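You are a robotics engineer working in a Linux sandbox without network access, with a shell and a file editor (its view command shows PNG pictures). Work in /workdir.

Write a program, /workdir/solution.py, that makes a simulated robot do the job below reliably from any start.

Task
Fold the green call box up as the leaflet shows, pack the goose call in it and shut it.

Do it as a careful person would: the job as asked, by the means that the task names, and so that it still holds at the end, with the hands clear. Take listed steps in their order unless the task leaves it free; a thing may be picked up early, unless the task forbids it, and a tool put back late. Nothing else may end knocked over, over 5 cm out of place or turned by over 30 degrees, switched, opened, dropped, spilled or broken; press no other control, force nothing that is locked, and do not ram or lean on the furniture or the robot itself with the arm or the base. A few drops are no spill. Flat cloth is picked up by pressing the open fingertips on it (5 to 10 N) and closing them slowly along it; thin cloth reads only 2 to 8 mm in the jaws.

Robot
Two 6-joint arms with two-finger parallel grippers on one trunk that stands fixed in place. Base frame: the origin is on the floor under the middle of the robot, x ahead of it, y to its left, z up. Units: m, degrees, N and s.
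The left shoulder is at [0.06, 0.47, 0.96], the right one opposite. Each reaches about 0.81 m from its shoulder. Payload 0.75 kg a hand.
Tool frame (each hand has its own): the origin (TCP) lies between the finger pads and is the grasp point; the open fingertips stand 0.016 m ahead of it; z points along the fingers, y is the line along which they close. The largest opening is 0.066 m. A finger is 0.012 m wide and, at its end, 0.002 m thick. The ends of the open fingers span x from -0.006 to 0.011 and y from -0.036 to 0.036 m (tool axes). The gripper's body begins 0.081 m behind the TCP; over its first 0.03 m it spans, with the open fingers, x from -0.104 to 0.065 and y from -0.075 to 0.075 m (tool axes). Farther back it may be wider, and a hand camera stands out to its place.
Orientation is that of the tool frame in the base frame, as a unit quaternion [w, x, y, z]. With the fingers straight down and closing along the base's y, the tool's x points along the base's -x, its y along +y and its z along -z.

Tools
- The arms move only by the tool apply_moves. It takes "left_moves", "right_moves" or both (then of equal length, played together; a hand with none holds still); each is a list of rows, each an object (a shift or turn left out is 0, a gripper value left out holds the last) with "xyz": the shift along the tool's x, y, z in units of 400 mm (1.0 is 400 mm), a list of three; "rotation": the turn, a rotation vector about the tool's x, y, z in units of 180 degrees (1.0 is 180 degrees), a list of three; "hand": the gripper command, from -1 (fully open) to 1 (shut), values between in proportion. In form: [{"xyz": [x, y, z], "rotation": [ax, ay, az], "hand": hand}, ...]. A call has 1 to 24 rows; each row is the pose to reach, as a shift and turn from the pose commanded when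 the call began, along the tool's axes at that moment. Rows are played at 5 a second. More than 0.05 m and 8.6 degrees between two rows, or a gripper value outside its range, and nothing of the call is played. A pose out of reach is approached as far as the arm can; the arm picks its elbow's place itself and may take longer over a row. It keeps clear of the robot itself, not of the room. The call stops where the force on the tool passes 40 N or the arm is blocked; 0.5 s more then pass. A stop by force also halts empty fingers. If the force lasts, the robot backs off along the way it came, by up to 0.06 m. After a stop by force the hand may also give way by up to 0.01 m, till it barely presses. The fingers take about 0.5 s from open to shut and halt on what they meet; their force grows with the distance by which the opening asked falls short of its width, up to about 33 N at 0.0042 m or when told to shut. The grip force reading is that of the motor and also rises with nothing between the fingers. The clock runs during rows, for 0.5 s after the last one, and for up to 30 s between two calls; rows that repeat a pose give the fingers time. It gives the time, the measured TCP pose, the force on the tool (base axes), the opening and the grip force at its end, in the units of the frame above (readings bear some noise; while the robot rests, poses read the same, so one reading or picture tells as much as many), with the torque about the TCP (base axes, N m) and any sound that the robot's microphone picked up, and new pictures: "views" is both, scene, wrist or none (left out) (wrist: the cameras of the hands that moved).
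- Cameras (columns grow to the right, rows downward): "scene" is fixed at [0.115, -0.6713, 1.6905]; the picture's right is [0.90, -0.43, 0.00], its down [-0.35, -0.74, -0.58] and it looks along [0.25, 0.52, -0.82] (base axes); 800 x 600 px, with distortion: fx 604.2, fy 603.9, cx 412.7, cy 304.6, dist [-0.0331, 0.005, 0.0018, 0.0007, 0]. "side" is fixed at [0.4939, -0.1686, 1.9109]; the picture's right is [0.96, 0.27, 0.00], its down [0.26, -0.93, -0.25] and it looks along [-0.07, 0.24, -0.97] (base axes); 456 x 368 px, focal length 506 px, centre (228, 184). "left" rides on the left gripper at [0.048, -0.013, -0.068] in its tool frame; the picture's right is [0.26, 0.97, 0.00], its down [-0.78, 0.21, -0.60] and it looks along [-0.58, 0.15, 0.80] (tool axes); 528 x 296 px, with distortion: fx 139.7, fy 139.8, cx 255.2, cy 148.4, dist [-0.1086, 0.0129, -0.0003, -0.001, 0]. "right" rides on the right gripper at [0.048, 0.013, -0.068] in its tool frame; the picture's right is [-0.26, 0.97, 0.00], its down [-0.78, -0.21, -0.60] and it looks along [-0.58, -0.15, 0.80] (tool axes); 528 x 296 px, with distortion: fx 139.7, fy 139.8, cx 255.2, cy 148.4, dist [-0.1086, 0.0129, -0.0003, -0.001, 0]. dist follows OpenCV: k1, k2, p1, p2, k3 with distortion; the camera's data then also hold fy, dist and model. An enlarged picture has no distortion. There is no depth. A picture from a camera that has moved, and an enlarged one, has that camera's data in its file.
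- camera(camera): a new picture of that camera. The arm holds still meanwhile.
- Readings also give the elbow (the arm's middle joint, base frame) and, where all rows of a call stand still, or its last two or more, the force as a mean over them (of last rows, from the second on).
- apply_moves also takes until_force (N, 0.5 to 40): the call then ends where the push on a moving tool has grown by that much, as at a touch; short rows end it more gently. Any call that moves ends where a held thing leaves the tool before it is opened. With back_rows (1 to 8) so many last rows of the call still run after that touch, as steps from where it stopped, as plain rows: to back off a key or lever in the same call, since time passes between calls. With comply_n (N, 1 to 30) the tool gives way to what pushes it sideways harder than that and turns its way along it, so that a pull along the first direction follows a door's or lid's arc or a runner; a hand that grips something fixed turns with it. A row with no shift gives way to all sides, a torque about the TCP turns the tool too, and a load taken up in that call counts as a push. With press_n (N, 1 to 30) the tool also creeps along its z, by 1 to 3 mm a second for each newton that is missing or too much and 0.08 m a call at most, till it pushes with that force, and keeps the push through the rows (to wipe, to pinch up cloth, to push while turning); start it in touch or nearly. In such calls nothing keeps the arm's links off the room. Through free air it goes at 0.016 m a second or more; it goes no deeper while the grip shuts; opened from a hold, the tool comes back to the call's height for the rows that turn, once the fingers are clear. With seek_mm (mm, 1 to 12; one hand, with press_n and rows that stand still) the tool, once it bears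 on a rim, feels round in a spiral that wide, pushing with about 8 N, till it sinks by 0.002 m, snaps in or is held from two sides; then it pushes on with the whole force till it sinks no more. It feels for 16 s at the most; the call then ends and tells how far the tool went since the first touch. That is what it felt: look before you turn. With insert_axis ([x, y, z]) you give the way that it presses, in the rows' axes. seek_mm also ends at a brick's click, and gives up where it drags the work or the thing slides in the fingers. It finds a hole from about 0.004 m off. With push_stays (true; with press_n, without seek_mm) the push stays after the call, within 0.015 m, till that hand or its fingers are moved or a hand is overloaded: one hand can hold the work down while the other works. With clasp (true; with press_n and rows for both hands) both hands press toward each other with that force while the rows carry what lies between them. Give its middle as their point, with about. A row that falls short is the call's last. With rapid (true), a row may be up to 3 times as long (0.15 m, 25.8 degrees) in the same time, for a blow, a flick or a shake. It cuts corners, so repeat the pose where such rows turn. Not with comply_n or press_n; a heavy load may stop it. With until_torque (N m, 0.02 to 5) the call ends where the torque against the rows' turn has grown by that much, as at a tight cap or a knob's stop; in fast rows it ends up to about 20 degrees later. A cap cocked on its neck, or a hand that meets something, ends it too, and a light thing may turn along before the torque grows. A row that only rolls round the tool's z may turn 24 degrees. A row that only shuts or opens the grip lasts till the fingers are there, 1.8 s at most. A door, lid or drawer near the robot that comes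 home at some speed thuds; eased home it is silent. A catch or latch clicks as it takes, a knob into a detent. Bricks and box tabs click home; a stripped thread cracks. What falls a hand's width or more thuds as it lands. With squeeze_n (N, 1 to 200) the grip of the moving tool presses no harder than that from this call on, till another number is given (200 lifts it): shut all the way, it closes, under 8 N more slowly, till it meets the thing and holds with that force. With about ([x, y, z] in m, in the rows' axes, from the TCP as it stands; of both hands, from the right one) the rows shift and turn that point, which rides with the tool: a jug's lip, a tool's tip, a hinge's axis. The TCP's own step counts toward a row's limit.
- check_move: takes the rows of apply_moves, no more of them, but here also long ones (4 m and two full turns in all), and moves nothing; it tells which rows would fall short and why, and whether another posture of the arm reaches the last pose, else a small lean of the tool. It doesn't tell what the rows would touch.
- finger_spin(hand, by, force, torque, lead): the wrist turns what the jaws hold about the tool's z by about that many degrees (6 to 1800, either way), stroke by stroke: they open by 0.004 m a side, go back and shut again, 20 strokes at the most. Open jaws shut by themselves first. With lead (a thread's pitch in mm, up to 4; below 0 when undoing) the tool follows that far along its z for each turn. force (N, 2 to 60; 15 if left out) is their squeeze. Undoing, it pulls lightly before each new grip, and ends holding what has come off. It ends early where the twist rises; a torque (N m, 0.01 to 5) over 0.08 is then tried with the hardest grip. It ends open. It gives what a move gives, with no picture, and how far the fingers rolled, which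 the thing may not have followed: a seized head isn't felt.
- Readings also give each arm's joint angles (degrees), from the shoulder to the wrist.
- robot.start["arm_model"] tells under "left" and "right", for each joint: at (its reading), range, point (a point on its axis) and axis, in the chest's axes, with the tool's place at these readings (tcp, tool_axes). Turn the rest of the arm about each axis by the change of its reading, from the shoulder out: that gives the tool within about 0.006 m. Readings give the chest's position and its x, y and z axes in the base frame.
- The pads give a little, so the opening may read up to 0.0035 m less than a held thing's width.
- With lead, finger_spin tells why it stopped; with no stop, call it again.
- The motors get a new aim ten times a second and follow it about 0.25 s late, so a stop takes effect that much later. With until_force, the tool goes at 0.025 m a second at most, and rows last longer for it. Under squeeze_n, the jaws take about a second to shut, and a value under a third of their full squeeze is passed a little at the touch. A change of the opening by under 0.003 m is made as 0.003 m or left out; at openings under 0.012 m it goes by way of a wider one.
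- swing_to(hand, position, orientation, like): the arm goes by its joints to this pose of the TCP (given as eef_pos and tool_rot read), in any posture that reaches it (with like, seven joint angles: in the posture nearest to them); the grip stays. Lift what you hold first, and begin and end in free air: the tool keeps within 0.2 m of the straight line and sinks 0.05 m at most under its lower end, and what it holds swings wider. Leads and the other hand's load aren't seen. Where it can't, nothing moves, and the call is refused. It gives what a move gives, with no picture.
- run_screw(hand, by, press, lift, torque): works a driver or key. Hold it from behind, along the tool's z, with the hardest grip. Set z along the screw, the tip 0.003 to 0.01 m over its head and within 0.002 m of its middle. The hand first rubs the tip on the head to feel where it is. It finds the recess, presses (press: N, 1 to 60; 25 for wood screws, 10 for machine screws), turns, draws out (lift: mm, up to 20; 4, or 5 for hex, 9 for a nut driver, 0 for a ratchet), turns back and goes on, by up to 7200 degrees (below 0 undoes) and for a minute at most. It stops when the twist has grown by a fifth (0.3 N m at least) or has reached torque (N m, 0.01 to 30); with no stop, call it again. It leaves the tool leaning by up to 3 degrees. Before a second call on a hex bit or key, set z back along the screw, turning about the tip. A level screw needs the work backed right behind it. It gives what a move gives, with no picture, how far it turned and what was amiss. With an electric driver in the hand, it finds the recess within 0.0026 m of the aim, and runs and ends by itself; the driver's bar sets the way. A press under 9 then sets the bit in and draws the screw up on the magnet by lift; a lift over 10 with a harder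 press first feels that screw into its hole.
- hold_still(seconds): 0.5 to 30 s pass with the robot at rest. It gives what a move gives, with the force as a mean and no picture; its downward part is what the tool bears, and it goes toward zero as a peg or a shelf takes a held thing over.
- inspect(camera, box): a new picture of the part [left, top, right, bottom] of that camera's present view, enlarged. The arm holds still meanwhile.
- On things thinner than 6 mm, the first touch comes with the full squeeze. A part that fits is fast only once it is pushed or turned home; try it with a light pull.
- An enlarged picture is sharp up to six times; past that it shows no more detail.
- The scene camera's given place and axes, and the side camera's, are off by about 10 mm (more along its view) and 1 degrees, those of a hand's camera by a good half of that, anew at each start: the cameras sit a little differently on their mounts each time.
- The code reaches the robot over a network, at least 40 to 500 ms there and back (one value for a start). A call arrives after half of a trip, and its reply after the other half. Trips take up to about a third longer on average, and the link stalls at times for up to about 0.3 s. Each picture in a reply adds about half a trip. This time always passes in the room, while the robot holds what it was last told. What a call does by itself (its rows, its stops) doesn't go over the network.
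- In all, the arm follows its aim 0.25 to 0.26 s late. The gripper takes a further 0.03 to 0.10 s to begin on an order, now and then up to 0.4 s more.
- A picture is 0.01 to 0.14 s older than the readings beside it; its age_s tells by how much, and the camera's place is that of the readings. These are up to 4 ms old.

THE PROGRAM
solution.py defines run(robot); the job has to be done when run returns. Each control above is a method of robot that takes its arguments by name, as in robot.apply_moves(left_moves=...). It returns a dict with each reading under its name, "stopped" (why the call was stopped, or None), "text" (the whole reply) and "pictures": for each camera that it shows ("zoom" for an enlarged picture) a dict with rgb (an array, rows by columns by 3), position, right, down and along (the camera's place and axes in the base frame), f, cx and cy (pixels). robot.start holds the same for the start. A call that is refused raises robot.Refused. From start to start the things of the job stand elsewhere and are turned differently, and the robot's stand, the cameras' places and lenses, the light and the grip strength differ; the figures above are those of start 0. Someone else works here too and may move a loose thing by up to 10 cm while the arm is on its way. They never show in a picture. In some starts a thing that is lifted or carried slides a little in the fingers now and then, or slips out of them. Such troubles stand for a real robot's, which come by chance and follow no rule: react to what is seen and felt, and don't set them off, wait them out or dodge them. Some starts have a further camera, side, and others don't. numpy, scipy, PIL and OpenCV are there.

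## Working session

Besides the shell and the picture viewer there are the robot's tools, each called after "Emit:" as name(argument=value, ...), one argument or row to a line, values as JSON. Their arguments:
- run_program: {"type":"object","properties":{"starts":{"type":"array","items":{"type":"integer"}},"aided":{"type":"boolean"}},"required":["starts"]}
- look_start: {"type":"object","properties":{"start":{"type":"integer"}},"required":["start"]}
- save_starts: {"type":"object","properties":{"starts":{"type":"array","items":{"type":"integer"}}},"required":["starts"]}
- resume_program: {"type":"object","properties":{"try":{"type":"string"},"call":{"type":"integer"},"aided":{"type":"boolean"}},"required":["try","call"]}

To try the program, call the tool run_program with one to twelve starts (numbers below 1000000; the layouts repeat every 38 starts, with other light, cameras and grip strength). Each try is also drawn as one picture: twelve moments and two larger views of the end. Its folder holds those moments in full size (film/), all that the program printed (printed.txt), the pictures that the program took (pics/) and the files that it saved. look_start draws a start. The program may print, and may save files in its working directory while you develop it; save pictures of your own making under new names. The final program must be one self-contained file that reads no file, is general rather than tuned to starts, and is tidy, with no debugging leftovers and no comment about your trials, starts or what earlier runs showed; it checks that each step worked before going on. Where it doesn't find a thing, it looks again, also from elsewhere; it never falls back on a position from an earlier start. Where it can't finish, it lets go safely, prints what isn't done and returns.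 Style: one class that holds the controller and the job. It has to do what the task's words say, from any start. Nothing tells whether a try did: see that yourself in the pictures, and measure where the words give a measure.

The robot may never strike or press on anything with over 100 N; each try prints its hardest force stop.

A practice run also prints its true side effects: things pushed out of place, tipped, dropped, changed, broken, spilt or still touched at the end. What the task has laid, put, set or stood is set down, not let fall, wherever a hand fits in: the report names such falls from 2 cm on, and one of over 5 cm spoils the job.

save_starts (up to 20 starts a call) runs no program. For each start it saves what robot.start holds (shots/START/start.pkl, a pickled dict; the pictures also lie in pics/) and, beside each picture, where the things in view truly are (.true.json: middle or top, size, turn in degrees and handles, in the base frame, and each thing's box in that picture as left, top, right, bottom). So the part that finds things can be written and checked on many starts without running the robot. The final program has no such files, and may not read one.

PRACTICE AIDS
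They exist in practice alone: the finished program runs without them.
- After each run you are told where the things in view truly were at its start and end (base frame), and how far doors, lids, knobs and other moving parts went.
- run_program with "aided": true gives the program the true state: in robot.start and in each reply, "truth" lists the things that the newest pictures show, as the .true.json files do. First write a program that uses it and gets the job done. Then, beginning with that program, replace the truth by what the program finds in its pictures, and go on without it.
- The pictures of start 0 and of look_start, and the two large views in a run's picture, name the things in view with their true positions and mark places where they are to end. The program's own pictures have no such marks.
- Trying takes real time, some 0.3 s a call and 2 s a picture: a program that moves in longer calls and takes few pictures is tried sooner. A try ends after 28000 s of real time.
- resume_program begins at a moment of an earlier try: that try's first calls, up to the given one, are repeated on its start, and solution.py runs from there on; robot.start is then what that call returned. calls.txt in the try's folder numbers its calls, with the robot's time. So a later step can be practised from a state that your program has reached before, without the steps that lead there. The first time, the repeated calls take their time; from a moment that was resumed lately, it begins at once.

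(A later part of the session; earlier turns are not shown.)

```bash
cd /workdir && cat src/a_head.py src/b_grasp.py src/c_ctl.py
```

```text
"""Fold the green call box, pack the goose call in it and shut it.

Lengths are in mm, angles in degrees, forces in N. The box frame has its origin on the table under the middle of the
base, u toward the lid, v to the left and w up. Hand poses in it are written for the left hand and mirrored for the
right, so that a positive v always means the hand's own side.
"""
import re
from collections import namedtuple
from contextlib import suppress
from functools import partial
from itertools import product

import cv2
import numpy as np
from scipy.ndimage import map_coordinates
from scipy.optimize import least_squares
from scipy.spatial.transform import Rotation

HANDS = ('left', 'right')
SIDE = {'left': 1, 'right': -1}
OTHER = {'left': 'right', 'right': 'left'}
OPEN = 66.0
FULL_GRIP = 200
TABLE = 740.0

# The arm: shoulder, links and joint stiffness (N m per radian).
SHOULDER = {h: np.array([60.0, 470.0 * SIDE[h], 960.0]) for h in HANDS}
UPPER_ARM, FOREARM, WRIST = np.array([59.55, 0.0, 300.0]), 300.0, 199.7
TOOL_AT_ZERO = np.array([[0, 0, 1.0], [0, 1, 0], [-1, 0, 0]])
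STIFFNESS = np.array([80.0, 210.0, 250.0, 70.0, 170.0, 50.0])
# How far a joint rests from its aim after moving up (first row) or down; shoulder and elbow per N m of weight.
TRAIL = np.array([[-0.1, 0.02, 0.02, -0.3, -0.4, -0.25], [0.12, 0.225, 0.3, 0.3, 0.1, 0.25]])
DOWN = np.diag([-1.0, 1.0, -1.0])

Pose = namedtuple('Pose', 'p R gap push')


class Trouble(Exception):
    """A step of the job could not be done."""


class Snag(Trouble):
    """A move was stopped for good."""


def cosd(a):
    return np.cos(np.radians(a))


def sind(a):
    return np.sin(np.radians(a))


def unit(v):
    return np.asarray(v, float) / np.linalg.norm(v)


def wrap(a, period=360):
    return (a + period / 2) % period - period / 2


def rx(a):
    return np.array([[1, 0, 0], [0, cosd(a), -sind(a)], [0, sind(a), cosd(a)]])


def ry(a):
    return np.array([[cosd(a), 0, sind(a)], [0, 1, 0], [-sind(a), 0, cosd(a)]])


def rz(a):
    return np.array([[cosd(a), -sind(a), 0], [sind(a), cosd(a), 0], [0, 0, 1]])


def turn_by(vector):
    return Rotation.from_rotvec(vector, degrees=True).as_matrix()


def turn_of(R):
    return Rotation.from_matrix(R).as_rotvec(degrees=True)


def aim(roll=0, out=0, back=0):
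    """A tool pointing down, rolled about the vertical, leant out to its own side and then back toward the lid."""
    return ry(back) @ rx(-out) @ rz(roll) @ DOWN


def aside(hand):
    """A pose clear of the work and of the cameras' view of it."""
    return Pose(np.array([340, 380 * SIDE[hand], 960.0]), DOWN, OPEN, np.zeros(3))


def blend(a, b, t):
    return Pose(a.p + t * (b.p - a.p), a.R @ turn_by(t * turn_of(a.R.T @ b.R)), a.gap + t * (b.gap - a.gap),
                a.push + t * (b.push - a.push))


def linkage(hand, q):
    """The TCP, the tool's axes, and a point on and the direction of every joint axis."""
    s, shoulder = -SIDE[hand], SHOULDER[hand]
    upper = rz(s * q[0]) @ ry(q[1])
    fore = upper @ ry(q[2] - 90)
    tool = fore @ rx(s * q[3]) @ ry(q[4])
    elbow = shoulder + upper @ UPPER_ARM
    wrist = elbow + FOREARM * fore[:, 0]
    points = np.array([shoulder, shoulder, elbow, wrist, wrist, wrist])
    axes = np.array([[0, 0, s], upper[:, 1], upper[:, 1], s * fore[:, 0], tool[:, 1], s * tool[:, 0]])
    return wrist + WRIST * tool[:, 0], tool @ rx(s * q[5]) @ TOOL_AT_ZERO, points, axes


def forward(hand, q):
    return linkage(hand, q)[:2]


def jacobian(hand, q):
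    """The TCP's shift per radian of each joint."""
    p, _, points, axes = linkage(hand, q)
    return np.cross(axes, p - points).T


def inverse(hand, p, R, near=None):
    """The joint angles that reach a pose with the elbow up, or None: nearest to `near`, else with the wrist down."""
    s, length = -SIDE[hand], np.linalg.norm(UPPER_ARM)
    wrist = p - WRIST * R[:, 2] - SHOULDER[hand]
    waist, out, far = np.degrees(np.arctan2(wrist[1], wrist[0])), np.hypot(*wrist[:2]), np.linalg.norm(wrist)
    if not 100 < far < length + FOREARM - 0.1:
        return None
    rise = np.degrees(np.arctan2(wrist[2], out) + np.arccos((length**2 + far**2 - FOREARM**2) / (2 * length * far)))
    shoulder = 90 - rise - np.degrees(np.arctan2(UPPER_ARM[0], UPPER_ARM[2]))
    dip = np.degrees(np.arctan2(length * sind(rise) - wrist[2], out - length * cosd(rise)))
    M = (rz(waist) @ ry(dip)).T @ R @ TOOL_AT_ZERO.T
    found = []
    for g in (1, -1):
        last = [s * np.arctan2(g * M[1, 0], -g * M[2, 0]), g * np.arccos(np.clip(M[0, 0], -1, 1)),
                s * np.arctan2(g * M[0, 1], g * M[0, 2])]
        found.append(np.r_[s * waist, shoulder, dip - shoulder + 90, np.degrees(last)])
    if near is None:
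        return found[0]
    return min((near + wrap(q - near) for q in found), key=lambda q: np.abs(q - near).sum())


def stretch(hand, pose):
    """How far the wrist is from the shoulder."""
    return np.linalg.norm(pose.p - WRIST * pose.R[:, 2] - SHOULDER[hand])


def within_reach(hand, pose, pivot):
    """The pose, leant about a pivot toward the shoulder if the arm would be all but stretched."""
    angle = np.clip((stretch(hand, pose) - 588) / 3.3, 0, 15)
    turn = turn_by(angle * unit(np.cross(pose.R[:, 2], pivot - SHOULDER[hand])))
    return pose._replace(p=pivot + turn @ (pose.p - pivot), R=turn @ pose.R)


def trail(hand, q, way):
    """How far the joints come to rest from their aim, given the way (+1, -1 or 0) each has last moved."""
    p, R, (shoulder, _, elbow, wrist, *_), _ = linkage(hand, q)
    out = unit(np.r_[(wrist - shoulder)[:2], 0])
    masses = [(0.8, shoulder + 0.7 * (elbow - shoulder)), (0.32, elbow + 0.35 * (wrist - elbow)),
              (0.41, elbow + 0.88 * (wrist - elbow)), (0.12, wrist + 50 * R[:, 2]), (0.85, p + R @ [-18, 0, -95])]
    load = np.ones(6)
    load[1] = 0.00981 * sum(m * (x - shoulder) @ out for m, x in masses)
    load[2] = 0.00981 * sum(m * (x - elbow) @ out for m, x in masses[1:])
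    return load * (TRAIL[0] + TRAIL[1] + way * (TRAIL[0] - TRAIL[1])) / 2


def strain(hand, q, push):
    """How far the joints' aims must lead for the tool to push with a force."""
    return np.degrees(jacobian(hand, q).T @ push / 1000 / STIFFNESS)


# The right hand astride the call: the call's place, and how far the hand leans along it and is rolled about it.
Grasp = namedtuple('Grasp', 'centre heading lean roll')
LEANS, ROLLS = range(-48, 41, 8), sorted(range(-24, 25, 4), key=abs)


def over_call(grasp, height, gap=0):
    axes = rz(grasp.heading) @ rx(grasp.roll)
    R = axes @ ry(grasp.lean) @ DOWN
    return Pose(grasp.centre + (5 + abs(grasp.roll) / 5 + height) * axes[:, 2] - 2.5 * R[:, 0], R, gap, np.zeros(3))


def hover(grasp):
    """The pose above the call from which the hand's camera sees all of it."""
    pose, back = over_call(grasp, 90, OPEN), 25 + 1.5 * max(0, -grasp.lean)
    return pose._replace(p=pose.p + back * pose.R[:, 0] * [1, 1, 0])


def in_reach(grasp):
    return all(stretch('right', pose) < 590 for pose in (hover(grasp), over_call(grasp, 0), over_call(grasp, 90)))


def plan_carry(centre, heading, place, end_heading):
    """The most upright grasps with which the call can be taken where it lies and laid at another place."""
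    plans = []
    for turn, flip, lean in product(wrap(end_heading - heading + np.array([0, 180])), (0, 180), LEANS):
        first = next(filter(in_reach, (Grasp(centre, heading + flip, lean, roll) for roll in ROLLS)), None)
        last = Grasp(place, heading + flip + turn, lean, 0)
        if first and in_reach(last):
            wrist = np.array([inverse('right', *over_call(grasp, 0)[:2])[5] for grasp in (first, last)])
            if np.ptp(wrist) < 190 and np.abs(wrist).max() < 165:
                plans.append((10 * abs(lean) + 20 * abs(first.roll) + 3 * abs(turn) + np.abs(wrist).max(), first, last))
    if not plans:
        raise Trouble('the goose call is out of reach')
    return min(plans, key=lambda plan: plan[0])[1:]


class BoxPacker:
    """The controller of both arms and the job."""

    def __init__(self, robot):
        self.robot = robot
        self.reply = robot.start
        self.offset = {h: np.zeros(6) for h in HANDS}
        self.way = {h: np.zeros(6) for h in HANDS}
        self.command = {h: self.reading(h) for h in HANDS}
        self.goal = {h: Pose(*self.reading(h), OPEN, np.zeros(3)) for h in HANDS}
        self.box = {**FLAT, 'x': 350, 'y': 60, 'z': TABLE}
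        self.known = dict.fromkeys(['flap', *WINGS], 0)  # creases that are locked or still flat
        self.place = {}
        self.call_heading = 90
        self.sounds = []
        self.calibrated = False
        self.mount = {}
        for camera, picture in robot.start['pictures'].items():
            view, (p, R) = view_of(picture), self.reading(camera) if camera in HANDS else (np.zeros(3), np.eye(3))
            self.mount[camera] = R.T @ (view.p - p), R.T @ view.R

    @property
    def origin(self):
        return np.array([self.box['x'], self.box['y'], TABLE])

    @property
    def yaw(self):
        return self.box['yaw']

    def expect(self, place, yaw):
        self.box.update(x=place[0], y=place[1], yaw=yaw)

    def off_place(self, name):
        return np.linalg.norm(self.origin - self.place[name])

    def in_box_frame(self, point):
        return rz(self.yaw).T @ (point - self.origin)

    # ---------------------------------------------------------------- the arms

    def call(self, name, **arguments):
        reply = getattr(self.robot, name)(**arguments)
        if 'left_eef_pos' in reply:
            self.reply = reply
        return reply

    def reading(self, hand):
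        w, *xyz = self.reply[hand + '_tool_rot']
        return 1000 * np.array(self.reply[hand + '_eef_pos']), Rotation.from_quat(xyz + [w]).as_matrix()

    def joints(self, hand):
        """The six joint readings, refined by the finer reading of the TCP."""
        q = np.delete(np.array(self.reply[hand + '_joint angles'], float), 2)
        J = np.radians(jacobian(hand, q))
        return q + J.T @ np.linalg.solve(J @ J.T + 2 * np.eye(3), self.reading(hand)[0] - forward(hand, q)[0])

    def pose(self, hand):
        """Where the tool truly is, as far as the calibration tells."""
        return Pose(*forward(hand, self.joints(hand) + self.offset[hand]), self.goal[hand].gap, np.zeros(3))

    def gap(self, hand):
        return 1000 * self.reply[hand + '_finger_gap']

    def bears(self, hand):
        """Whether something holds the pushing hand back: with nothing there, the soft arm goes on past its goal."""
        return (self.pose(hand).p - self.goal[hand].p) @ unit(self.goal[hand].push) < 12

    def move(self, step=45, turn=8, firm=False, **arguments):
        """Lead one hand or both through lists of poses, in rows of at most `step` and `turn`."""
        routes = {h: arguments.pop(h) for h in HANDS if h in arguments}
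        paths = {h: [self.goal[h]] for h in routes}
        for i in range(max(map(len, routes.values()))):
            legs = {h: (paths[h][-1], route[min(i, len(route) - 1)]) for h, route in routes.items()}
            size = max(max(np.linalg.norm(b.p - a.p) / step, np.linalg.norm(turn_of(a.R.T @ b.R)) / turn)
                       for a, b in legs.values())
            count = max(1, int(np.ceil(size - 1e-6)))
            for h, (a, b) in legs.items():
                paths[h] += [blend(a, b, (k + 1) / count) for k in range(count)]
        self.play({h: self.aims(h, path, firm) for h, path in paths.items()}, **arguments)

    def aims(self, hand, path, firm=False):
        """For each pose after the first, the pose to command so that the soft joints get there.

        With `firm` the push is a least value: the friction of shoulder and elbow is taken to work against it.
        """
        q, way, held, rows = self.joints(hand), self.way[hand], None, []
        for pose in path:
            q = inverse(hand, pose.p, pose.R, q + self.offset[hand])
            if q is None:
                raise Snag('the %s arm cannot reach its work' % hand)
            q = q - self.offset[hand]
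            lead = strain(hand, q, pose.push)
            target = q + lead
            if held is None:
                held = target
                continue
            moved = np.abs(target - held) > 0.06
            way, held = np.where(moved, np.sign(target - held), way), np.where(moved, target, held)
            if firm:
                way[1:3] = np.where(np.abs(lead) > 0.1, np.sign(lead), way)[1:3]
            rows.append((Pose(*forward(hand, target - trail(hand, q, way)), pose.gap, pose.push), pose, way))
        return rows

    def play(self, rows, again='.', **options):
        """Send rows of (command, goal, way), split to the size and number that a call takes.

        The readings hold friction and jolts, so a first stop whose reason matches `again` does not end the move.
        """
        steps = {h: [] for h in rows}
        last = {h: Pose(*self.command[h], self.goal[h].gap, np.zeros(3)) for h in rows}
        for row in zip(*rows.values()):
            size = max(max(np.linalg.norm(r[0].p - last[h].p) / 49.5,
                           np.linalg.norm(turn_of(last[h].R.T @ r[0].R)) / 8.55) for h, r in zip(rows, row))
            count = max(1, int(np.ceil(size)))
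            for h, r in zip(rows, row):
                steps[h] += [(blend(last[h], r[0], (k + 1) / count), r[1], r[2]) for k in range(count)]
                last[h] = r[0]
        for first in range(0, max(map(len, steps.values())), 24):
            moves = {}
            for h in steps:
                part, (p, R) = steps[h][first:first + 24], self.command[h]
                moves[h + '_moves'] = [dict(xyz=(R.T @ (c.p - p) / 400).tolist(),
                                            rotation=(turn_of(R.T @ c.R) / 180).tolist(),
                                            hand=float(np.clip(1 - 2 * c.gap / OPEN, -1, 1))) for c, _, _ in part]
                self.command[h], self.goal[h], self.way[h] = part[-1][0][:2], part[-1][1], part[-1][2]
            reply = self.call('apply_moves', **moves, **options)
            self.sounds.append(reply.get('heard') or '')
            if reply['stopped']:
                holding = {h: [goal] * 2 for h, goal in self.goal.items() if h not in rows and goal.push.any()}
                for h in HANDS:
                    self.take_over(h)
                if holding and again:
                    self.move(step=10, again=None, **holding)
                row = again and re.search(r'row (\d+).*' + again, reply['stopped'])
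                if not row:
                    raise Snag(reply['stopped'])
                return self.move(step=12, again=None, **options, **{
                    h: [goal for _, goal, _ in steps[h][first + int(row[1]) - 1:]] for h in steps})
            if 'out of reach' in reply['text']:
                for h in steps:
                    self.take_over(h)
                return

    def steer(self, hand, poses, step=8):
        """Go from pose to pose, learning on the way the sideways force that the soft waist joint has to make up for."""
        extra = np.zeros(3)
        for pose in poses:
            self.move(step=step, **{hand: [pose._replace(push=pose.push + extra)]})
            lever = jacobian(hand, self.joints(hand))[:, 0]
            lag = lever @ (pose.p - self.pose(hand).p) / (lever @ lever)
            extra += 900 * STIFFNESS[0] * lag * lever / (lever @ lever)
            extra *= min(1, 8 / np.linalg.norm(extra))

    def travel(self, **poses):
        """Take hands through free air by their joints, to the posture with the wrist bent downward."""
        ends = {h: inverse(h, pose.p, pose.R) for h, pose in poses.items()}
        if any(q is None for q in ends.values()):
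            raise Snag('an arm cannot reach its work')
        starts = {h: self.joints(h) + self.offset[h] for h in poses}
        count = 1
        while True:
            paths = {h: [Pose(*forward(h, starts[h] + k / count * (ends[h] - starts[h])), pose.gap, np.zeros(3))
                         for k in range(count + 1)] for h, pose in poses.items()}
            size = max(max(np.linalg.norm(b.p - a.p) / 47, np.linalg.norm(turn_of(a.R.T @ b.R)) / 8.3,
                           np.abs(ends[h] - starts[h]).max() / count / 12)
                       for h, path in paths.items() for a, b in zip(path, path[1:]))
            if size <= 1:
                return self.play({h: self.aims(h, path) for h, path in paths.items()})
            count = max(count + 1, int(count * size))

    def take_over(self, hand):
        """Command the pose that keeps the hand where it is: rows count from the commanded pose, which a stop hides."""
        q, self.goal[hand], self.way[hand] = self.joints(hand), self.pose(hand), np.zeros(6)
        p, R = self.command[hand] = forward(hand, q - trail(hand, q, 0))
        try:
            self.call('swing_to', hand=hand, position=(p / 1000).tolist(),
                      orientation=np.roll(Rotation.from_matrix(R).as_quat(), 1).tolist())
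        except self.robot.Refused:  # too near the other hand for a swing
            self.command[hand] = self.reading(hand)

    def wait(self, seconds):
        self.call('hold_still', seconds=seconds)

    def tip(self, hand, point, R, gap=0.0, finger=0, push=(0, 0, 0), depth=0.0):
        """The pose that puts a fingertip (+1 or -1 along the tool's y, 0 between them) at a point of the box frame.

        With `depth` the place that far up the fingers goes there instead.
        """
        mirror = np.diag([1.0, SIDE[hand], 1.0])
        axes = rz(self.yaw) @ mirror
        tcp = np.asarray(point, float) - R @ [2.5, finger * gap / 2, 16 - depth]
        pose = Pose(self.origin + axes @ tcp, axes @ R @ mirror, float(gap), axes @ np.asarray(push, float))
        return within_reach(hand, pose, self.origin + axes @ point)

    def shifted(self, hand, by, gap=None):
        """The hand's goal, moved in the box frame and with no push."""
        goal = self.goal[hand]
        by = rz(self.yaw) @ np.multiply(by, [1, SIDE[hand], 1])
        return Pose(goal.p + by, goal.R, goal.gap if gap is None else gap, np.zeros(3))
```

Emit:
run_program(
  starts=[120,121,122,123,124,125,126,127,128,129,130,131],
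  aided=true,
)

```text
start 120: the program ran to its end; ended at 851 s after 430 calls; force stops 1, the hardest at 40 N; side effects: none; picture: runs/087_start120/film.png
truly, at the start (base frame, m): green call box middle [0.315, 0.046, 0.741], turned -116.0 degrees; goose call middle [0.402, -0.242, 0.756], turned -56.0 degrees; green call box inside top [0.319, 0.045, 0.743], turned -116.0 degrees; green call box left outer wall middle [0.373, 0.162, 0.741], turned to -0.0 degrees (shut 90.0, open 0.0); green call box back wall middle [0.389, 0.01, 0.741], turned to -0.0 degrees (shut 90.0, open 0.0); green call box front wall middle [0.242, 0.083, 0.741], turned to 0.0 degrees (shut 90.0, open 0.0); green call box left back ear middle [0.44, 0.116, 0.741], turned to 0.0 degrees (shut 90.0, open 0.0); green call box left front ear middle [0.295, 0.187, 0.741], turned to -0.0 degrees (shut 90.0, open 0.0); green call box left wall top middle [0.388, 0.192, 0.741], turned to -0.0 degrees (shut 90.0, open 0.0); green call box right lid wing middle [0.412, -0.124, 0.741], turned to 0.0 degrees (shut 90.0, open 0.0); green call box left inner wall middle [0.402, 0.222, 0.741], turned to -0.0 degrees (shut 90.0, open 0.0); green call box lid middle [0.461, -0.026, 0.741], turned to -0.0 degrees (shut 90.0, open 0.0); green call box left lid wing middle [0.509, 0.072, 0.741], turned to 0.0 degrees (shut 90.0, open 0.0); green call box right outer wall middle [0.258, -0.069, 0.741], turned to -0.0 degrees (shut 90.0, open 0.0); green call box right back ear middle [0.335, -0.095, 0.741], turned to 0.0 degrees (shut 90.0, open 0.0); green call box right front ear middle [0.191, -0.023, 0.741], turned to -0.0 degrees (shut 90.0, open 0.0)
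truly, at the end (base frame, m): green call box middle [0.366, 0.019, 0.741], turned -89.0 degrees; green call box left wall top middle [0.364, 0.114, 0.803], turned to 90.4 degrees (shut 90.0, open 0.0); green call box right wall top middle [0.368, -0.076, 0.802], turned to 93.0 degrees (shut 90.0, open 0.0); green call box left outer wall middle [0.364, 0.117, 0.772], turned to 89.5 degrees (shut 90.0, open 0.0); green call box right outer wall middle [0.368, -0.08, 0.772], turned to 89.6 degrees (shut 90.0, open 0.0); green call box left inner wall middle [0.364, 0.11, 0.773], turned to 89.0 degrees (shut 90.0, open 0.0); green call box right inner wall middle [0.367, -0.072, 0.772], turned to 86.3 degrees (shut 90.0, open 0.0); green call box right lid wing middle [0.369, -0.066, 0.778], turned to 95.9 degrees (shut 90.0, open 0.0); green call box lid middle [0.366, 0.019, 0.8], turned to 91.5 degrees (shut 90.0, open 0.0); green call box front wall middle [0.314, 0.018, 0.772], turned to 89.2 degrees (shut 90.0, open 0.0); green call box tuck flap middle [0.317, 0.018, 0.771], turned to 88.1 degrees (shut 90.0, open 0.0); green call box back wall middle [0.417, 0.02, 0.772], turned to 91.2 degrees (shut 90.0, open 0.0); leaflet middle [0.696, 0.165, 0.873], turned -84.0 degrees
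truly, parts that move: green call box left outer wall turns from 90 (shut) to 0 (open) degrees: -0 at the start, -0 to 90.8 on the way, 89.5 at the end; green call box back wall turns from 90 (shut) to 0 (open) degrees: -0 at the start, -0.4 to 147.1 on the way, 91.2 at the end; green call box front wall turns from 90 (shut) to 0 (open) degrees: 0 at the start, 0 to 148.4 on the way, 89.2 at the end; green call box left back ear turns from 90 (shut) to 0 (open) degrees: 0 at the start, -26.1 to 161.9 on the way, 89.4 at the end; green call box left front ear turns from 90 (shut) to 0 (open) degrees: -0 at the start, -27.8 to 172 on the way, 89.5 at the end; green call box left wall top turns from 90 (shut) to 0 (open) degrees: -0 at the start, -0.1 to 93.5 on the way, 90.4 at the end; green call box right lid wing turns from 90 (shut) to 0 (open) degrees: 0 at the start, -0.3 to 163.4 on the way, 95.9 at the end; green call box left inner wall turns from 90 (shut) to 0 (open) degrees: -0 at the start, -0.1 to 110.6 on the way, 89 at the end
The box is folded, packed and shut.

start 121: the program ran to its end; ended at 208 s after 133 calls; force stops 0; side effects: none; picture: runs/087_start121/film.png
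truly, at the start (base frame, m): green call box middle [0.353, 0.168, 0.741], turned -74.0 degrees; goose call middle [0.483, -0.144, 0.756], turned 145.0 degrees; green call box inside top [0.357, 0.169, 0.743], turned -74.0 degrees; green call box left back ear middle [0.398, 0.303, 0.741], turned to 0.0 degrees (shut 90.0, open 0.0); green call box right inner wall middle [0.406, -0.021, 0.741], turned to -0.0 degrees (shut 90.0, open 0.0); green call box left lid wing middle [0.479, 0.317, 0.741], turned to 0.0 degrees (shut 90.0, open 0.0); green call box right wall top middle [0.397, 0.011, 0.741], turned to -0.0 degrees (shut 90.0, open 0.0); green call box right front ear middle [0.307, 0.033, 0.741], turned to -0.0 degrees (shut 90.0, open 0.0); green call box right outer wall middle [0.388, 0.044, 0.741], turned to -0.0 degrees (shut 90.0, open 0.0); green call box left outer wall middle [0.317, 0.292, 0.741], turned to -0.0 degrees (shut 90.0, open 0.0); green call box left wall top middle [0.308, 0.324, 0.741], turned to -0.0 degrees (shut 90.0, open 0.0); green call box left inner wall middle [0.299, 0.356, 0.741], turned to -0.0 degrees (shut 90.0, open 0.0); green call box back wall middle [0.432, 0.19, 0.741], turned to -0.0 degrees (shut 90.0, open 0.0); green call box lid middle [0.509, 0.212, 0.741], turned to -0.0 degrees (shut 90.0, open 0.0); green call box right back ear middle [0.462, 0.077, 0.741], turned to 0.0 degrees (shut 90.0, open 0.0); green call box left front ear middle [0.243, 0.259, 0.741], turned to -0.0 degrees (shut 90.0, open 0.0)
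truly, at the end (base frame, m): green call box middle [0.353, 0.168, 0.741], turned -74.0 degrees; goose call middle [0.581, -0.271, 0.756], turned 90.0 degrees; green call box inside top [0.357, 0.169, 0.743], turned -74.0 degrees; green call box left back ear middle [0.398, 0.303, 0.741], turned to 0.0 degrees (shut 90.0, open 0.0); green call box left lid wing middle [0.479, 0.317, 0.741], turned to 0.0 degrees (shut 90.0, open 0.0); green call box left inner wall middle [0.299, 0.356, 0.741], turned to -0.0 degrees (shut 90.0, open 0.0); green call box left wall top middle [0.308, 0.324, 0.741], turned to -0.0 degrees (shut 90.0, open 0.0); green call box left outer wall middle [0.317, 0.292, 0.741], turned to -0.0 degrees (shut 90.0, open 0.0); green call box back wall middle [0.432, 0.19, 0.741], turned to -0.0 degrees (shut 90.0, open 0.0); green call box left front ear middle [0.243, 0.259, 0.741], turned to -0.0 degrees (shut 90.0, open 0.0); green call box lid middle [0.509, 0.212, 0.741], turned to -0.0 degrees (shut 90.0, open 0.0); green call box right inner wall middle [0.406, -0.021, 0.741], turned to -0.0 degrees (shut 90.0, open 0.0); green call box tuck flap middle [0.583, 0.233, 0.741], turned to -0.0 degrees (shut 90.0, open 0.0); green call box right wall top middle [0.397, 0.011, 0.741], turned to -0.0 degrees (shut 90.0, open 0.0); green call box front wall middle [0.274, 0.145, 0.741], turned to 0.0 degrees (shut 90.0, open 0.0); leaflet middle [0.726, 0.239, 0.873], turned -85.0 degrees
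truly, parts that move: green call box left back ear turns from 90 (shut) to 0 (open) degrees: 0 at the start, 0 to 0 on the way, 0 at the end; green call box right inner wall turns from 90 (shut) to 0 (open) degrees: -0 at the start, -0 to -0 on the way, -0 at the end; green call box left lid wing turns from 90 (shut) to 0 (open) degrees: 0 at the start, 0 to 0 on the way, 0 at the end; green call box right wall top turns from 90 (shut) to 0 (open) degrees: -0 at the start, -0 to -0 on the way, -0 at the end; green call box right front ear turns from 90 (shut) to 0 (open) degrees: -0 at the start, -0 to -0 on the way, -0 at the end; green call box right outer wall turns from 90 (shut) to 0 (open) degrees: -0 at the start, -0 to -0 on the way, -0 at the end; green call box left outer wall turns from 90 (shut) to 0 (open) degrees: -0 at the start, -0 to -0 on the way, -0 at the end; green call box left wall top turns from 90 (shut) to 0 (open) degrees: -0 at the start, -0 to -0 on the way, -0 at the end

start 122: the program ran to its end; ended at 858 s after 398 calls; force stops 0; side effects: none; picture: runs/087_start122/film.png
truly, at the start (base frame, m): green call box middle [0.348, 0.035, 0.741], turned -90.0 degrees; goose call middle [0.434, -0.28, 0.756], turned -23.0 degrees; green call box inside top [0.352, 0.035, 0.743], turned -90.0 degrees; green call box left outer wall middle [0.348, 0.164, 0.741], turned to -0.0 degrees (shut 90.0, open 0.0); green call box front wall middle [0.266, 0.035, 0.741], turned to 0.0 degrees (shut 90.0, open 0.0); green call box back wall middle [0.43, 0.035, 0.741], turned to -0.0 degrees (shut 90.0, open 0.0); green call box left front ear middle [0.267, 0.153, 0.741], turned to -0.0 degrees (shut 90.0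, open 0.0); green call box left back ear middle [0.428, 0.152, 0.741], turned to 0.0 degrees (shut 90.0, open 0.0); green call box left wall top middle [0.348, 0.198, 0.741], turned to -0.0 degrees (shut 90.0, open 0.0); green call box right inner wall middle [0.347, -0.161, 0.741], turned to -0.0 degrees (shut 90.0, open 0.0); green call box left inner wall middle [0.348, 0.231, 0.741], turned to -0.0 degrees (shut 90.0, open 0.0); green call box right wall top middle [0.347, -0.128, 0.741], turned to -0.0 degrees (shut 90.0, open 0.0); green call box right outer wall middle [0.347, -0.094, 0.741], turned to -0.0 degrees (shut 90.0, open 0.0); green call box lid middle [0.51, 0.035, 0.741], turned to -0.0 degrees (shut 90.0, open 0.0); green call box right front ear middle [0.267, -0.082, 0.741], turned to -0.0 degrees (shut 90.0, open 0.0); green call box left lid wing middle [0.51, 0.144, 0.741], turned to 0.0 degrees (shut 90.0, open 0.0)
truly, at the end (base frame, m): green call box right wall top middle [0.361, -0.076, 0.802], turned to 93.9 degrees (shut 90.0, open 0.0); green call box left wall top middle [0.36, 0.114, 0.802], turned to 92.0 degrees (shut 90.0, open 0.0); green call box right outer wall middle [0.361, -0.08, 0.772], turned to 89.6 degrees (shut 90.0, open 0.0); green call box left outer wall middle [0.36, 0.117, 0.772], turned to 89.6 degrees (shut 90.0, open 0.0); green call box right inner wall middle [0.361, -0.073, 0.772], turned to 85.4 degrees (shut 90.0, open 0.0); green call box left inner wall middle [0.36, 0.11, 0.773], turned to 87.3 degrees (shut 90.0, open 0.0); green call box lid middle [0.361, 0.019, 0.8], turned to 91.5 degrees (shut 90.0, open 0.0); green call box front wall middle [0.308, 0.018, 0.772], turned to 89.2 degrees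 (shut 90.0, open 0.0)
truly, parts that move: green call box left outer wall turns from 90 (shut) to 0 (open) degrees: -0 at the start, -0 to 90.8 on the way, 89.6 at the end; green call box front wall turns from 90 (shut) to 0 (open) degrees: 0 at the start, 0 to 148.6 on the way, 89.2 at the end; green call box back wall turns from 90 (shut) to 0 (open) degrees: -0 at the start, -0.4 to 149.6 on the way, 91.2 at the end; green call box left front ear turns from 90 (shut) to 0 (open) degrees: -0 at the start, -28.5 to 172 on the way, 89.5 at the end; green call box left back ear turns from 90 (shut) to 0 (open) degrees: 0 at the start, -34.3 to 161.5 on the way, 89.5 at the end; green call box left wall top turns from 90 (shut) to 0 (open) degrees: -0 at the start, -0.1 to 98 on the way, 92 at the end; green call box right inner wall turns from 90 (shut) to 0 (open) degrees: -0 at the start, -0 to 106.6 on the way, 85.4 at the end; green call box left inner wall turns from 90 (shut) to 0 (open) degrees: -0 at the start, -0 to 107.3 on the way, 87.3 at the end
The box is folded, packed and shut.

start 123: the program ran to its end; ended at 126 s after 103 calls; force stops 2, the hardest at 40 N; side effects: none; picture: runs/087_start123/film.png
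truly, at the start (base frame, m): green call box middle [0.337, 0.189, 0.741], turned -90.0 degrees; goose call middle [0.398, -0.058, 0.756], turned 23.0 degrees; green call box inside top [0.341, 0.189, 0.743], turned -90.0 degrees; green call box right inner wall middle [0.337, -0.007, 0.741], turned to -0.0 degrees (shut 90.0, open 0.0); green call box right wall top middle [0.337, 0.026, 0.741], turned to -0.0 degrees (shut 90.0, open 0.0); green call box right front ear middle [0.257, 0.072, 0.741], turned to -0.0 degrees (shut 90.0, open 0.0); green call box right outer wall middle [0.337, 0.06, 0.741], turned to -0.0 degrees (shut 90.0, open 0.0); green call box right back ear middle [0.418, 0.072, 0.741], turned to 0.0 degrees (shut 90.0, open 0.0); green call box front wall middle [0.256, 0.189, 0.741], turned to 0.0 degrees (shut 90.0, open 0.0); green call box left back ear middle [0.418, 0.307, 0.741], turned to 0.0 degrees (shut 90.0, open 0.0); green call box left outer wall middle [0.337, 0.318, 0.741], turned to -0.0 degrees (shut 90.0, open 0.0); green call box left wall top middle [0.337, 0.352, 0.741], turned to -0.0 degrees (shut 90.0, open 0.0); green call box back wall middle [0.419, 0.189, 0.741], turned to -0.0 degrees (shut 90.0, open 0.0); green call box right lid wing middle [0.5, 0.08, 0.741], turned to 0.0 degrees (shut 90.0, open 0.0); green call box left inner wall middle [0.337, 0.385, 0.741], turned to -0.0 degrees (shut 90.0, open 0.0); green call box left lid wing middle [0.5, 0.299, 0.741], turned to 0.0 degrees (shut 90.0, open 0.0)
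truly, at the end (base frame, m): green call box middle [0.291, 0.083, 0.742], turned -13.0 degrees; goose call middle [0.574, -0.27, 0.756], turned 90.0 degrees; green call box inside top [0.292, 0.087, 0.743], turned -13.0 degrees; green call box tuck flap middle [0.346, 0.316, 0.742], turned to 0.3 degrees (shut 90.0, open 0.0); green call box lid middle [0.328, 0.241, 0.742], turned to 0.0 degrees (shut 90.0, open 0.0); green call box left lid wing middle [0.222, 0.266, 0.742], turned to 0.1 degrees (shut 90.0, open 0.0); green call box right lid wing middle [0.435, 0.216, 0.742], turned to 0.4 degrees (shut 90.0, open 0.0); green call box back wall middle [0.31, 0.163, 0.742], turned to -0.1 degrees (shut 90.0, open 0.0); green call box left back ear middle [0.195, 0.189, 0.742], turned to 0.1 degrees (shut 90.0, open 0.0); green call box right back ear middle [0.424, 0.135, 0.742], turned to 0.3 degrees (shut 90.0, open 0.0); green call box left outer wall middle [0.165, 0.113, 0.741], turned to -0.9 degrees (shut 90.0, open 0.0); green call box right outer wall middle [0.416, 0.054, 0.742], turned to -0.0 degrees (shut 90.0, open 0.0); green call box right wall top middle [0.449, 0.046, 0.742], turned to 0.6 degrees (shut 90.0, open 0.0); green call box right front ear middle [0.387, -0.022, 0.742], turned to 0.0 degrees (shut 90.0, open 0.0); green call box right inner wall middle [0.481, 0.038, 0.742], turned to 0.1 degrees (shut 90.0, open 0.0); green call box front wall middle [0.272, 0.004, 0.742], turned to 0.1 degrees (shut 90.0, open 0.0)
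truly, parts that move: green call box right inner wall turns from 90 (shut) to 0 (open) degrees: -0 at the start, -0 to 0.1 on the way, 0.1 at the end; green call box right wall top turns from 90 (shut) to 0 (open) degrees: -0 at the start, -0 to 0.6 on the way, 0.6 at the end; green call box right front ear turns from 90 (shut) to 0 (open) degrees: -0 at the start, -0 to -0 on the way, 0 at the end; green call box right outer wall turns from 90 (shut) to 0 (open) degrees: -0 at the start, -0 to -0 on the way, -0 at the end; green call box right back ear turns from 90 (shut) to 0 (open) degrees: 0 at the start, 0 to 0.3 on the way, 0.3 at the end; green call box front wall turns from 90 (shut) to 0 (open) degrees: 0 at the start, -0.2 to 0.1 on the way, 0.1 at the end; green call box left back ear turns from 90 (shut) to 0 (open) degrees: 0 at the start, 0 to 0.1 on the way, 0.1 at the end; green call box left outer wall turns from 90 (shut) to 0 (open) degrees: -0 at the start, -0.9 to -0 on the way, -0.9 at the end
Not done: fold the front and back walls, turn the box, fold the left ears, fold the right ears, lock the left side, lock the right side, fold the left wing, fold the right wing, fold the flap, pack the call, shut the lid (the box is not to be seen in a shape that is known).

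start 124: the program ran to its end; ended at 923 s after 460 calls; force stops 0; side effects: none; picture: runs/087_start124/film.png
truly, at the start (base frame, m): green call box middle [0.337, 0.061, 0.741], turned -69.0 degrees; goose call middle [0.384, -0.362, 0.756], turned 85.0 degrees; green call box inside top [0.341, 0.063, 0.743], turned -69.0 degrees; green call box front wall middle [0.26, 0.033, 0.741], turned to 0.0 degrees (shut 90.0, open 0.0); green call box left front ear middle [0.22, 0.143, 0.741], turned to -0.0 degrees (shut 90.0, open 0.0); green call box left outer wall middle [0.291, 0.182, 0.741], turned to -0.0 degrees (shut 90.0, open 0.0); green call box left wall top middle [0.279, 0.214, 0.741], turned to -0.0 degrees (shut 90.0, open 0.0); green call box back wall middle [0.414, 0.09, 0.741], turned to -0.0 degrees (shut 90.0, open 0.0); green call box right front ear middle [0.303, -0.077, 0.741], turned to -0.0 degrees (shut 90.0, open 0.0); green call box left back ear middle [0.371, 0.2, 0.741], turned to 0.0 degrees (shut 90.0, open 0.0); green call box left inner wall middle [0.268, 0.245, 0.741], turned to -0.0 degrees (shut 90.0, open 0.0); green call box right outer wall middle [0.382, -0.059, 0.741], turned to -0.0 degrees (shut 90.0, open 0.0); green call box right wall top middle [0.394, -0.091, 0.741], turned to -0.0 degrees (shut 90.0, open 0.0); green call box right inner wall middle [0.406, -0.122, 0.741], turned to -0.0 degrees (shut 90.0, open 0.0); green call box right back ear middle [0.454, -0.02, 0.741], turned to 0.0 degrees (shut 90.0, open 0.0); green call box lid middle [0.489, 0.119, 0.741], turned to -0.0 degrees (shut 90.0, open 0.0)
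truly, at the end (base frame, m): green call box left wall top middle [0.366, 0.113, 0.802], turned to 90.8 degrees (shut 90.0, open 0.0); green call box right wall top middle [0.366, -0.077, 0.802], turned to 94.1 degrees (shut 90.0, open 0.0); green call box left outer wall middle [0.366, 0.116, 0.772], turned to 89.5 degrees (shut 90.0, open 0.0); green call box right outer wall middle [0.366, -0.081, 0.772], turned to 89.6 degrees (shut 90.0, open 0.0); green call box left inner wall middle [0.366, 0.109, 0.773], turned to 88.5 degrees (shut 90.0, open 0.0); green call box right inner wall middle [0.366, -0.073, 0.772], turned to 85.2 degrees (shut 90.0, open 0.0); green call box right lid wing middle [0.367, -0.067, 0.778], turned to 95.4 degrees (shut 90.0, open 0.0); green call box lid middle [0.366, 0.018, 0.8], turned to 91.5 degrees (shut 90.0, open 0.0); green call box front wall middle [0.314, 0.018, 0.772], turned to 89.2 degrees (shut 90.0, open 0.0); green call box back wall middle [0.417, 0.018, 0.772], turned to 91.2 degrees (shut 90.0, open 0.0); leaflet middle [0.71, 0.059, 0.873], turned -88.0 degrees
truly, parts that move: green call box front wall turns from 90 (shut) to 0 (open) degrees: 0 at the start, 0 to 149.3 on the way, 89.2 at the end; green call box left front ear turns from 90 (shut) to 0 (open) degrees: -0 at the start, -31.4 to 172 on the way, 89.8 at the end; green call box left outer wall turns from 90 (shut) to 0 (open) degrees: -0 at the start, -0 to 90.8 on the way, 89.5 at the end; green call box left wall top turns from 90 (shut) to 0 (open) degrees: -0 at the start, -0.1 to 93.8 on the way, 90.8 at the end; green call box back wall turns from 90 (shut) to 0 (open) degrees: -0 at the start, -0.4 to 147.6 on the way, 91.2 at the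 end; green call box right front ear turns from 90 (shut) to 0 (open) degrees: -0 at the start, -31.4 to 172 on the way, 89.8 at the end; green call box left back ear turns from 90 (shut) to 0 (open) degrees: 0 at the start, -27.8 to 160.8 on the way, 89.6 at the end; green call box left inner wall turns from 90 (shut) to 0 (open) degrees: -0 at the start, -0.1 to 109.2 on the way, 88.5 at the end
The box is folded, packed and shut.

start 125: the program ran to its end; ended at 704 s after 352 calls; force stops 0; side effects: none; picture: runs/087_start125/film.png
truly, at the start (base frame, m): green call box middle [0.317, 0.086, 0.741], turned -76.0 degrees; goose call middle [0.582, -0.177, 0.756], turned -105.0 degrees; green call box inside top [0.32, 0.087, 0.743], turned -76.0 degrees; green call box right inner wall middle [0.363, -0.105, 0.741], turned to -0.0 degrees (shut 90.0, open 0.0); green call box right wall top middle [0.355, -0.072, 0.741], turned to -0.0 degrees (shut 90.0, open 0.0); green call box right outer wall middle [0.347, -0.04, 0.741], turned to -0.0 degrees (shut 90.0, open 0.0); green call box right front ear middle [0.266, -0.047, 0.741], turned to -0.0 degrees (shut 90.0, open 0.0); green call box right back ear middle [0.423, -0.009, 0.741], turned to 0.0 degrees (shut 90.0, open 0.0); green call box back wall middle [0.396, 0.105, 0.741], turned to -0.0 degrees (shut 90.0, open 0.0); green call box left outer wall middle [0.286, 0.211, 0.741], turned to -0.0 degrees (shut 90.0, open 0.0); green call box left back ear middle [0.367, 0.219, 0.741], turned to 0.0 degrees (shut 90.0, open 0.0); green call box front wall middle [0.237, 0.067, 0.741], turned to 0.0 degrees (shut 90.0, open 0.0); green call box left wall top middle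 [0.278, 0.244, 0.741], turned to -0.0 degrees (shut 90.0, open 0.0); green call box left front ear middle [0.211, 0.181, 0.741], turned to -0.0 degrees (shut 90.0, open 0.0); green call box lid middle [0.474, 0.124, 0.741], turned to -0.0 degrees (shut 90.0, open 0.0); green call box left inner wall middle [0.27, 0.276, 0.741], turned to -0.0 degrees (shut 90.0, open 0.0)
truly, at the end (base frame, m): green call box right wall top middle [0.343, -0.073, 0.802], turned to 93.1 degrees (shut 90.0, open 0.0); green call box left wall top middle [0.349, 0.117, 0.802], turned to 91.7 degrees (shut 90.0, open 0.0); green call box right outer wall middle [0.343, -0.076, 0.772], turned to 89.6 degrees (shut 90.0, open 0.0); green call box left outer wall middle [0.349, 0.121, 0.772], turned to 89.6 degrees (shut 90.0, open 0.0); green call box right inner wall middle [0.343, -0.069, 0.772], turned to 86.2 degrees (shut 90.0, open 0.0); green call box left inner wall middle [0.349, 0.114, 0.773], turned to 87.6 degrees (shut 90.0, open 0.0); green call box lid middle [0.346, 0.022, 0.8], turned to 91.5 degrees (shut 90.0, open 0.0); green call box front wall middle [0.294, 0.024, 0.772], turned to 89.2 degrees (shut 90.0, open 0.0); green call box tuck flap middle [0.297, 0.024, 0.771], turned to 88.1 degrees (shut 90.0, open 0.0); green call box back wall middle [0.397, 0.021, 0.772], turned to 91.2 degrees (shut 90.0, open 0.0); leaflet middle [0.761, 0.222, 0.873], turned -78.0 degrees
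truly, parts that move: green call box right inner wall turns from 90 (shut) to 0 (open) degrees: -0 at the start, -0.1 to 106.9 on the way, 86.2 at the end; green call box right wall top turns from 90 (shut) to 0 (open) degrees: -0 at the start, -0.1 to 98.9 on the way, 93.1 at the end; green call box right outer wall turns from 90 (shut) to 0 (open) degrees: -0 at the start, -0 to 90.7 on the way, 89.6 at the end; green call box right front ear turns from 90 (shut) to 0 (open) degrees: -0 at the start, -27.8 to 172 on the way, 89.5 at the end; green call box right back ear turns from 90 (shut) to 0 (open) degrees: 0 at the start, -27.8 to 165.2 on the way, 89.5 at the end; green call box back wall turns from 90 (shut) to 0 (open) degrees: -0 at the start, -0.5 to 147.9 on the way, 91.2 at the end; green call box left outer wall turns from 90 (shut) to 0 (open) degrees: -0 at the start, -0 to 90.8 on the way, 89.6 at the end; green call box left back ear turns from 90 (shut) to 0 (open) degrees: 0 at the start, -27.8 to 162.6 on the way, 89.5 at the end
The box is folded, packed and shut.

start 126: the program ran to its end; ended at 914 s after 416 calls; force stops 2, the hardest at 40 N; side effects: none; picture: runs/087_start126/film.png
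truly, at the start (base frame, m): green call box middle [0.292, 0.061, 0.741], turned -62.0 degrees; goose call middle [0.472, -0.143, 0.756], turned -78.0 degrees; green call box inside top [0.296, 0.063, 0.743], turned -62.0 degrees; green call box right inner wall middle [0.385, -0.111, 0.741], turned to -0.0 degrees (shut 90.0, open 0.0); green call box left lid wing middle [0.383, 0.235, 0.741], turned to 0.0 degrees (shut 90.0, open 0.0); green call box right wall top middle [0.37, -0.082, 0.741], turned to -0.0 degrees (shut 90.0, open 0.0); green call box tuck flap middle [0.503, 0.175, 0.741], turned to -0.0 degrees (shut 90.0, open 0.0); green call box lid middle [0.435, 0.139, 0.741], turned to -0.0 degrees (shut 90.0, open 0.0); green call box right outer wall middle [0.354, -0.052, 0.741], turned to -0.0 degrees (shut 90.0, open 0.0); green call box right front ear middle [0.277, -0.08, 0.741], turned to -0.0 degrees (shut 90.0, open 0.0); green call box left back ear middle [0.307, 0.203, 0.741], turned to 0.0 degrees (shut 90.0, open 0.0); green call box back wall middle [0.364, 0.101, 0.741], turned to -0.0 degrees (shut 90.0, open 0.0); green call box right back ear middle [0.419, -0.004, 0.741], turned to 0.0 degrees (shut 90.0, open 0.0); green call box right lid wing middle [0.487, 0.043, 0.741], turned to 0.0 degrees (shut 90.0, open 0.0); green call box left outer wall middle [0.231, 0.175, 0.741], turned to -0.0 degrees (shut 90.0, open 0.0); green call box left wall top middle [0.215, 0.205, 0.741], turned to -0.0 degrees (shut 90.0, open 0.0)
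truly, at the end (base frame, m): green call box middle [0.365, 0.022, 0.741], turned -92.0 degrees; green call box left wall top middle [0.368, 0.117, 0.803], turned to 90.3 degrees (shut 90.0, open 0.0); green call box right wall top middle [0.361, -0.073, 0.802], turned to 93.8 degrees (shut 90.0, open 0.0); green call box left outer wall middle [0.368, 0.121, 0.772], turned to 89.5 degrees (shut 90.0, open 0.0); green call box right outer wall middle [0.361, -0.076, 0.772], turned to 89.6 degrees (shut 90.0, open 0.0); green call box right inner wall middle [0.362, -0.069, 0.772], turned to 85.5 degrees (shut 90.0, open 0.0); green call box lid middle [0.365, 0.022, 0.8], turned to 91.5 degrees (shut 90.0, open 0.0); green call box front wall middle [0.313, 0.024, 0.772], turned to 89.2 degrees (shut 90.0, open 0.0); green call box tuck flap middle [0.316, 0.024, 0.771], turned to 88.1 degrees (shut 90.0, open 0.0); green call box back wall middle [0.416, 0.02, 0.772], turned to 91.2 degrees (shut 90.0, open 0.0); leaflet middle [0.739, 0.195, 0.873], turned -86.0 degrees
truly, parts that move: green call box right inner wall turns from 90 (shut) to 0 (open) degrees: -0 at the start, -0 to 108.6 on the way, 85.5 at the end; green call box left lid wing turns from 90 (shut) to 0 (open) degrees: 0 at the start, 0 to 160.6 on the way, 94.3 at the end; green call box right wall top turns from 90 (shut) to 0 (open) degrees: -0 at the start, -0 to 98.6 on the way, 93.8 at the end; green call box tuck flap turns from 90 (shut) to 0 (open) degrees: -0 at the start, -2 to 125.6 on the way, 88.1 at the end; green call box lid turns from 90 (shut) to 0 (open) degrees: -0 at the start, -91.5 to 91.5 on the way, 91.5 at the end; green call box right outer wall turns from 90 (shut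) to 0 (open) degrees: -0 at the start, -0 to 90.7 on the way, 89.6 at the end; green call box right front ear turns from 90 (shut) to 0 (open) degrees: -0 at the start, -27.8 to 172 on the way, 89.8 at the end; green call box left back ear turns from 90 (shut) to 0 (open) degrees: 0 at the start, -50.2 to 166.4 on the way, 89.5 at the end
The box is folded, packed and shut.

start 127: the program ran to its end; ended at 860 s after 360 calls; force stops 0; side effects: none; picture: runs/087_start127/film.png
truly, at the start (base frame, m): green call box middle [0.351, 0.12, 0.741], turned -97.0 degrees; goose call middle [0.479, -0.119, 0.756], turned -165.0 degrees; green call box inside top [0.355, 0.119, 0.743], turned -97.0 degrees; green call box left outer wall middle [0.367, 0.248, 0.741], turned to -0.0 degrees (shut 90.0, open 0.0); green call box left wall top middle [0.371, 0.281, 0.741], turned to -0.0 degrees (shut 90.0, open 0.0); green call box right inner wall middle [0.326, -0.074, 0.741], turned to -0.0 degrees (shut 90.0, open 0.0); green call box right wall top middle [0.33, -0.042, 0.741], turned to -0.0 degrees (shut 90.0, open 0.0); green call box left inner wall middle [0.375, 0.314, 0.741], turned to -0.0 degrees (shut 90.0, open 0.0); green call box right outer wall middle [0.335, -0.008, 0.741], turned to -0.0 degrees (shut 90.0, open 0.0); green call box left front ear middle [0.286, 0.246, 0.741], turned to -0.0 degrees (shut 90.0, open 0.0); green call box left back ear middle [0.445, 0.226, 0.741], turned to 0.0 degrees (shut 90.0, open 0.0); green call box right back ear middle [0.416, -0.007, 0.741], turned to 0.0 degrees (shut 90.0, open 0.0); green call box right front ear middle [0.256, 0.013, 0.741], turned to -0.0 degrees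 (shut 90.0, open 0.0); green call box front wall middle [0.27, 0.13, 0.741], turned to -0.0 degrees (shut 90.0, open 0.0); green call box back wall middle [0.432, 0.109, 0.741], turned to -0.0 degrees (shut 90.0, open 0.0); green call box left lid wing middle [0.526, 0.208, 0.741], turned to 0.0 degrees (shut 90.0, open 0.0)
truly, at the end (base frame, m): green call box right wall top middle [0.359, -0.075, 0.802], turned to 93.2 degrees (shut 90.0, open 0.0); green call box left wall top middle [0.357, 0.116, 0.802], turned to 92.6 degrees (shut 90.0, open 0.0); green call box right outer wall middle [0.359, -0.078, 0.772], turned to 89.6 degrees (shut 90.0, open 0.0); green call box left outer wall middle [0.357, 0.119, 0.772], turned to 89.6 degrees (shut 90.0, open 0.0); green call box right inner wall middle [0.359, -0.071, 0.772], turned to 86.1 degrees (shut 90.0, open 0.0); green call box left inner wall middle [0.357, 0.112, 0.773], turned to 86.7 degrees (shut 90.0, open 0.0); green call box lid middle [0.359, 0.021, 0.8], turned to 91.5 degrees (shut 90.0, open 0.0); green call box front wall middle [0.306, 0.02, 0.772], turned to 89.2 degrees (shut 90.0, open 0.0)
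truly, parts that move: green call box left outer wall turns from 90 (shut) to 0 (open) degrees: -0 at the start, -1.3 to 90.8 on the way, 89.6 at the end; green call box left wall top turns from 90 (shut) to 0 (open) degrees: -0 at the start, -0.2 to 98.3 on the way, 92.6 at the end; green call box right inner wall turns from 90 (shut) to 0 (open) degrees: -0 at the start, -0.1 to 108.9 on the way, 86.1 at the end; green call box right wall top turns from 90 (shut) to 0 (open) degrees: -0 at the start, -0.1 to 98.8 on the way, 93.2 at the end; green call box left inner wall turns from 90 (shut) to 0 (open) degrees: -0 at the start, -0 to 109.3 on the way, 86.7 at the end; green call box right outer wall turns from 90 (shut) to 0 (open) degrees: -0 at the start, -0 to 90.6 on the way, 89.6 at the end; green call box left front ear turns from 90 (shut) to 0 (open) degrees: -0 at the start, -28.2 to 172 on the way, 89.8 at the end; green call box left back ear turns from 90 (shut) to 0 (open) degrees: 0 at the start, -33.3 to 162.1 on the way, 89.6 at the end
The box is folded, packed and shut.

start 128: the program ran to its end; ended at 703 s after 342 calls; force stops 0; side effects: none; picture: runs/087_start128/film.png
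truly, at the start (base frame, m): green call box middle [0.331, 0.033, 0.741], turned -73.0 degrees; goose call middle [0.357, -0.281, 0.756], turned -60.0 degrees; green call box inside top [0.335, 0.035, 0.743], turned -73.0 degrees; green call box back wall middle [0.409, 0.058, 0.741], turned to -0.0 degrees (shut 90.0, open 0.0); green call box left back ear middle [0.373, 0.17, 0.741], turned to 0.0 degrees (shut 90.0, open 0.0); green call box left outer wall middle [0.292, 0.156, 0.741], turned to -0.0 degrees (shut 90.0, open 0.0); green call box front wall middle [0.253, 0.009, 0.741], turned to 0.0 degrees (shut 90.0, open 0.0); green call box left wall top middle [0.282, 0.189, 0.741], turned to -0.0 degrees (shut 90.0, open 0.0); green call box left front ear middle [0.219, 0.121, 0.741], turned to -0.0 degrees (shut 90.0, open 0.0); green call box right inner wall middle [0.39, -0.153, 0.741], turned to -0.0 degrees (shut 90.0, open 0.0); green call box lid middle [0.486, 0.082, 0.741], turned to -0.0 degrees (shut 90.0, open 0.0); green call box left lid wing middle [0.453, 0.186, 0.741], turned to 0.0 degrees (shut 90.0, open 0.0); green call box right wall top middle [0.38, -0.122, 0.741], turned to -0.0 degrees (shut 90.0, open 0.0); green call box left inner wall middle [0.272, 0.22, 0.741], turned to -0.0 degrees (shut 90.0, open 0.0); green call box right back ear middle [0.443, -0.055, 0.741], turned to 0.0 degrees (shut 90.0, open 0.0); green call box right outer wall middle [0.37, -0.09, 0.741], turned to -0.0 degrees (shut 90.0, open 0.0)
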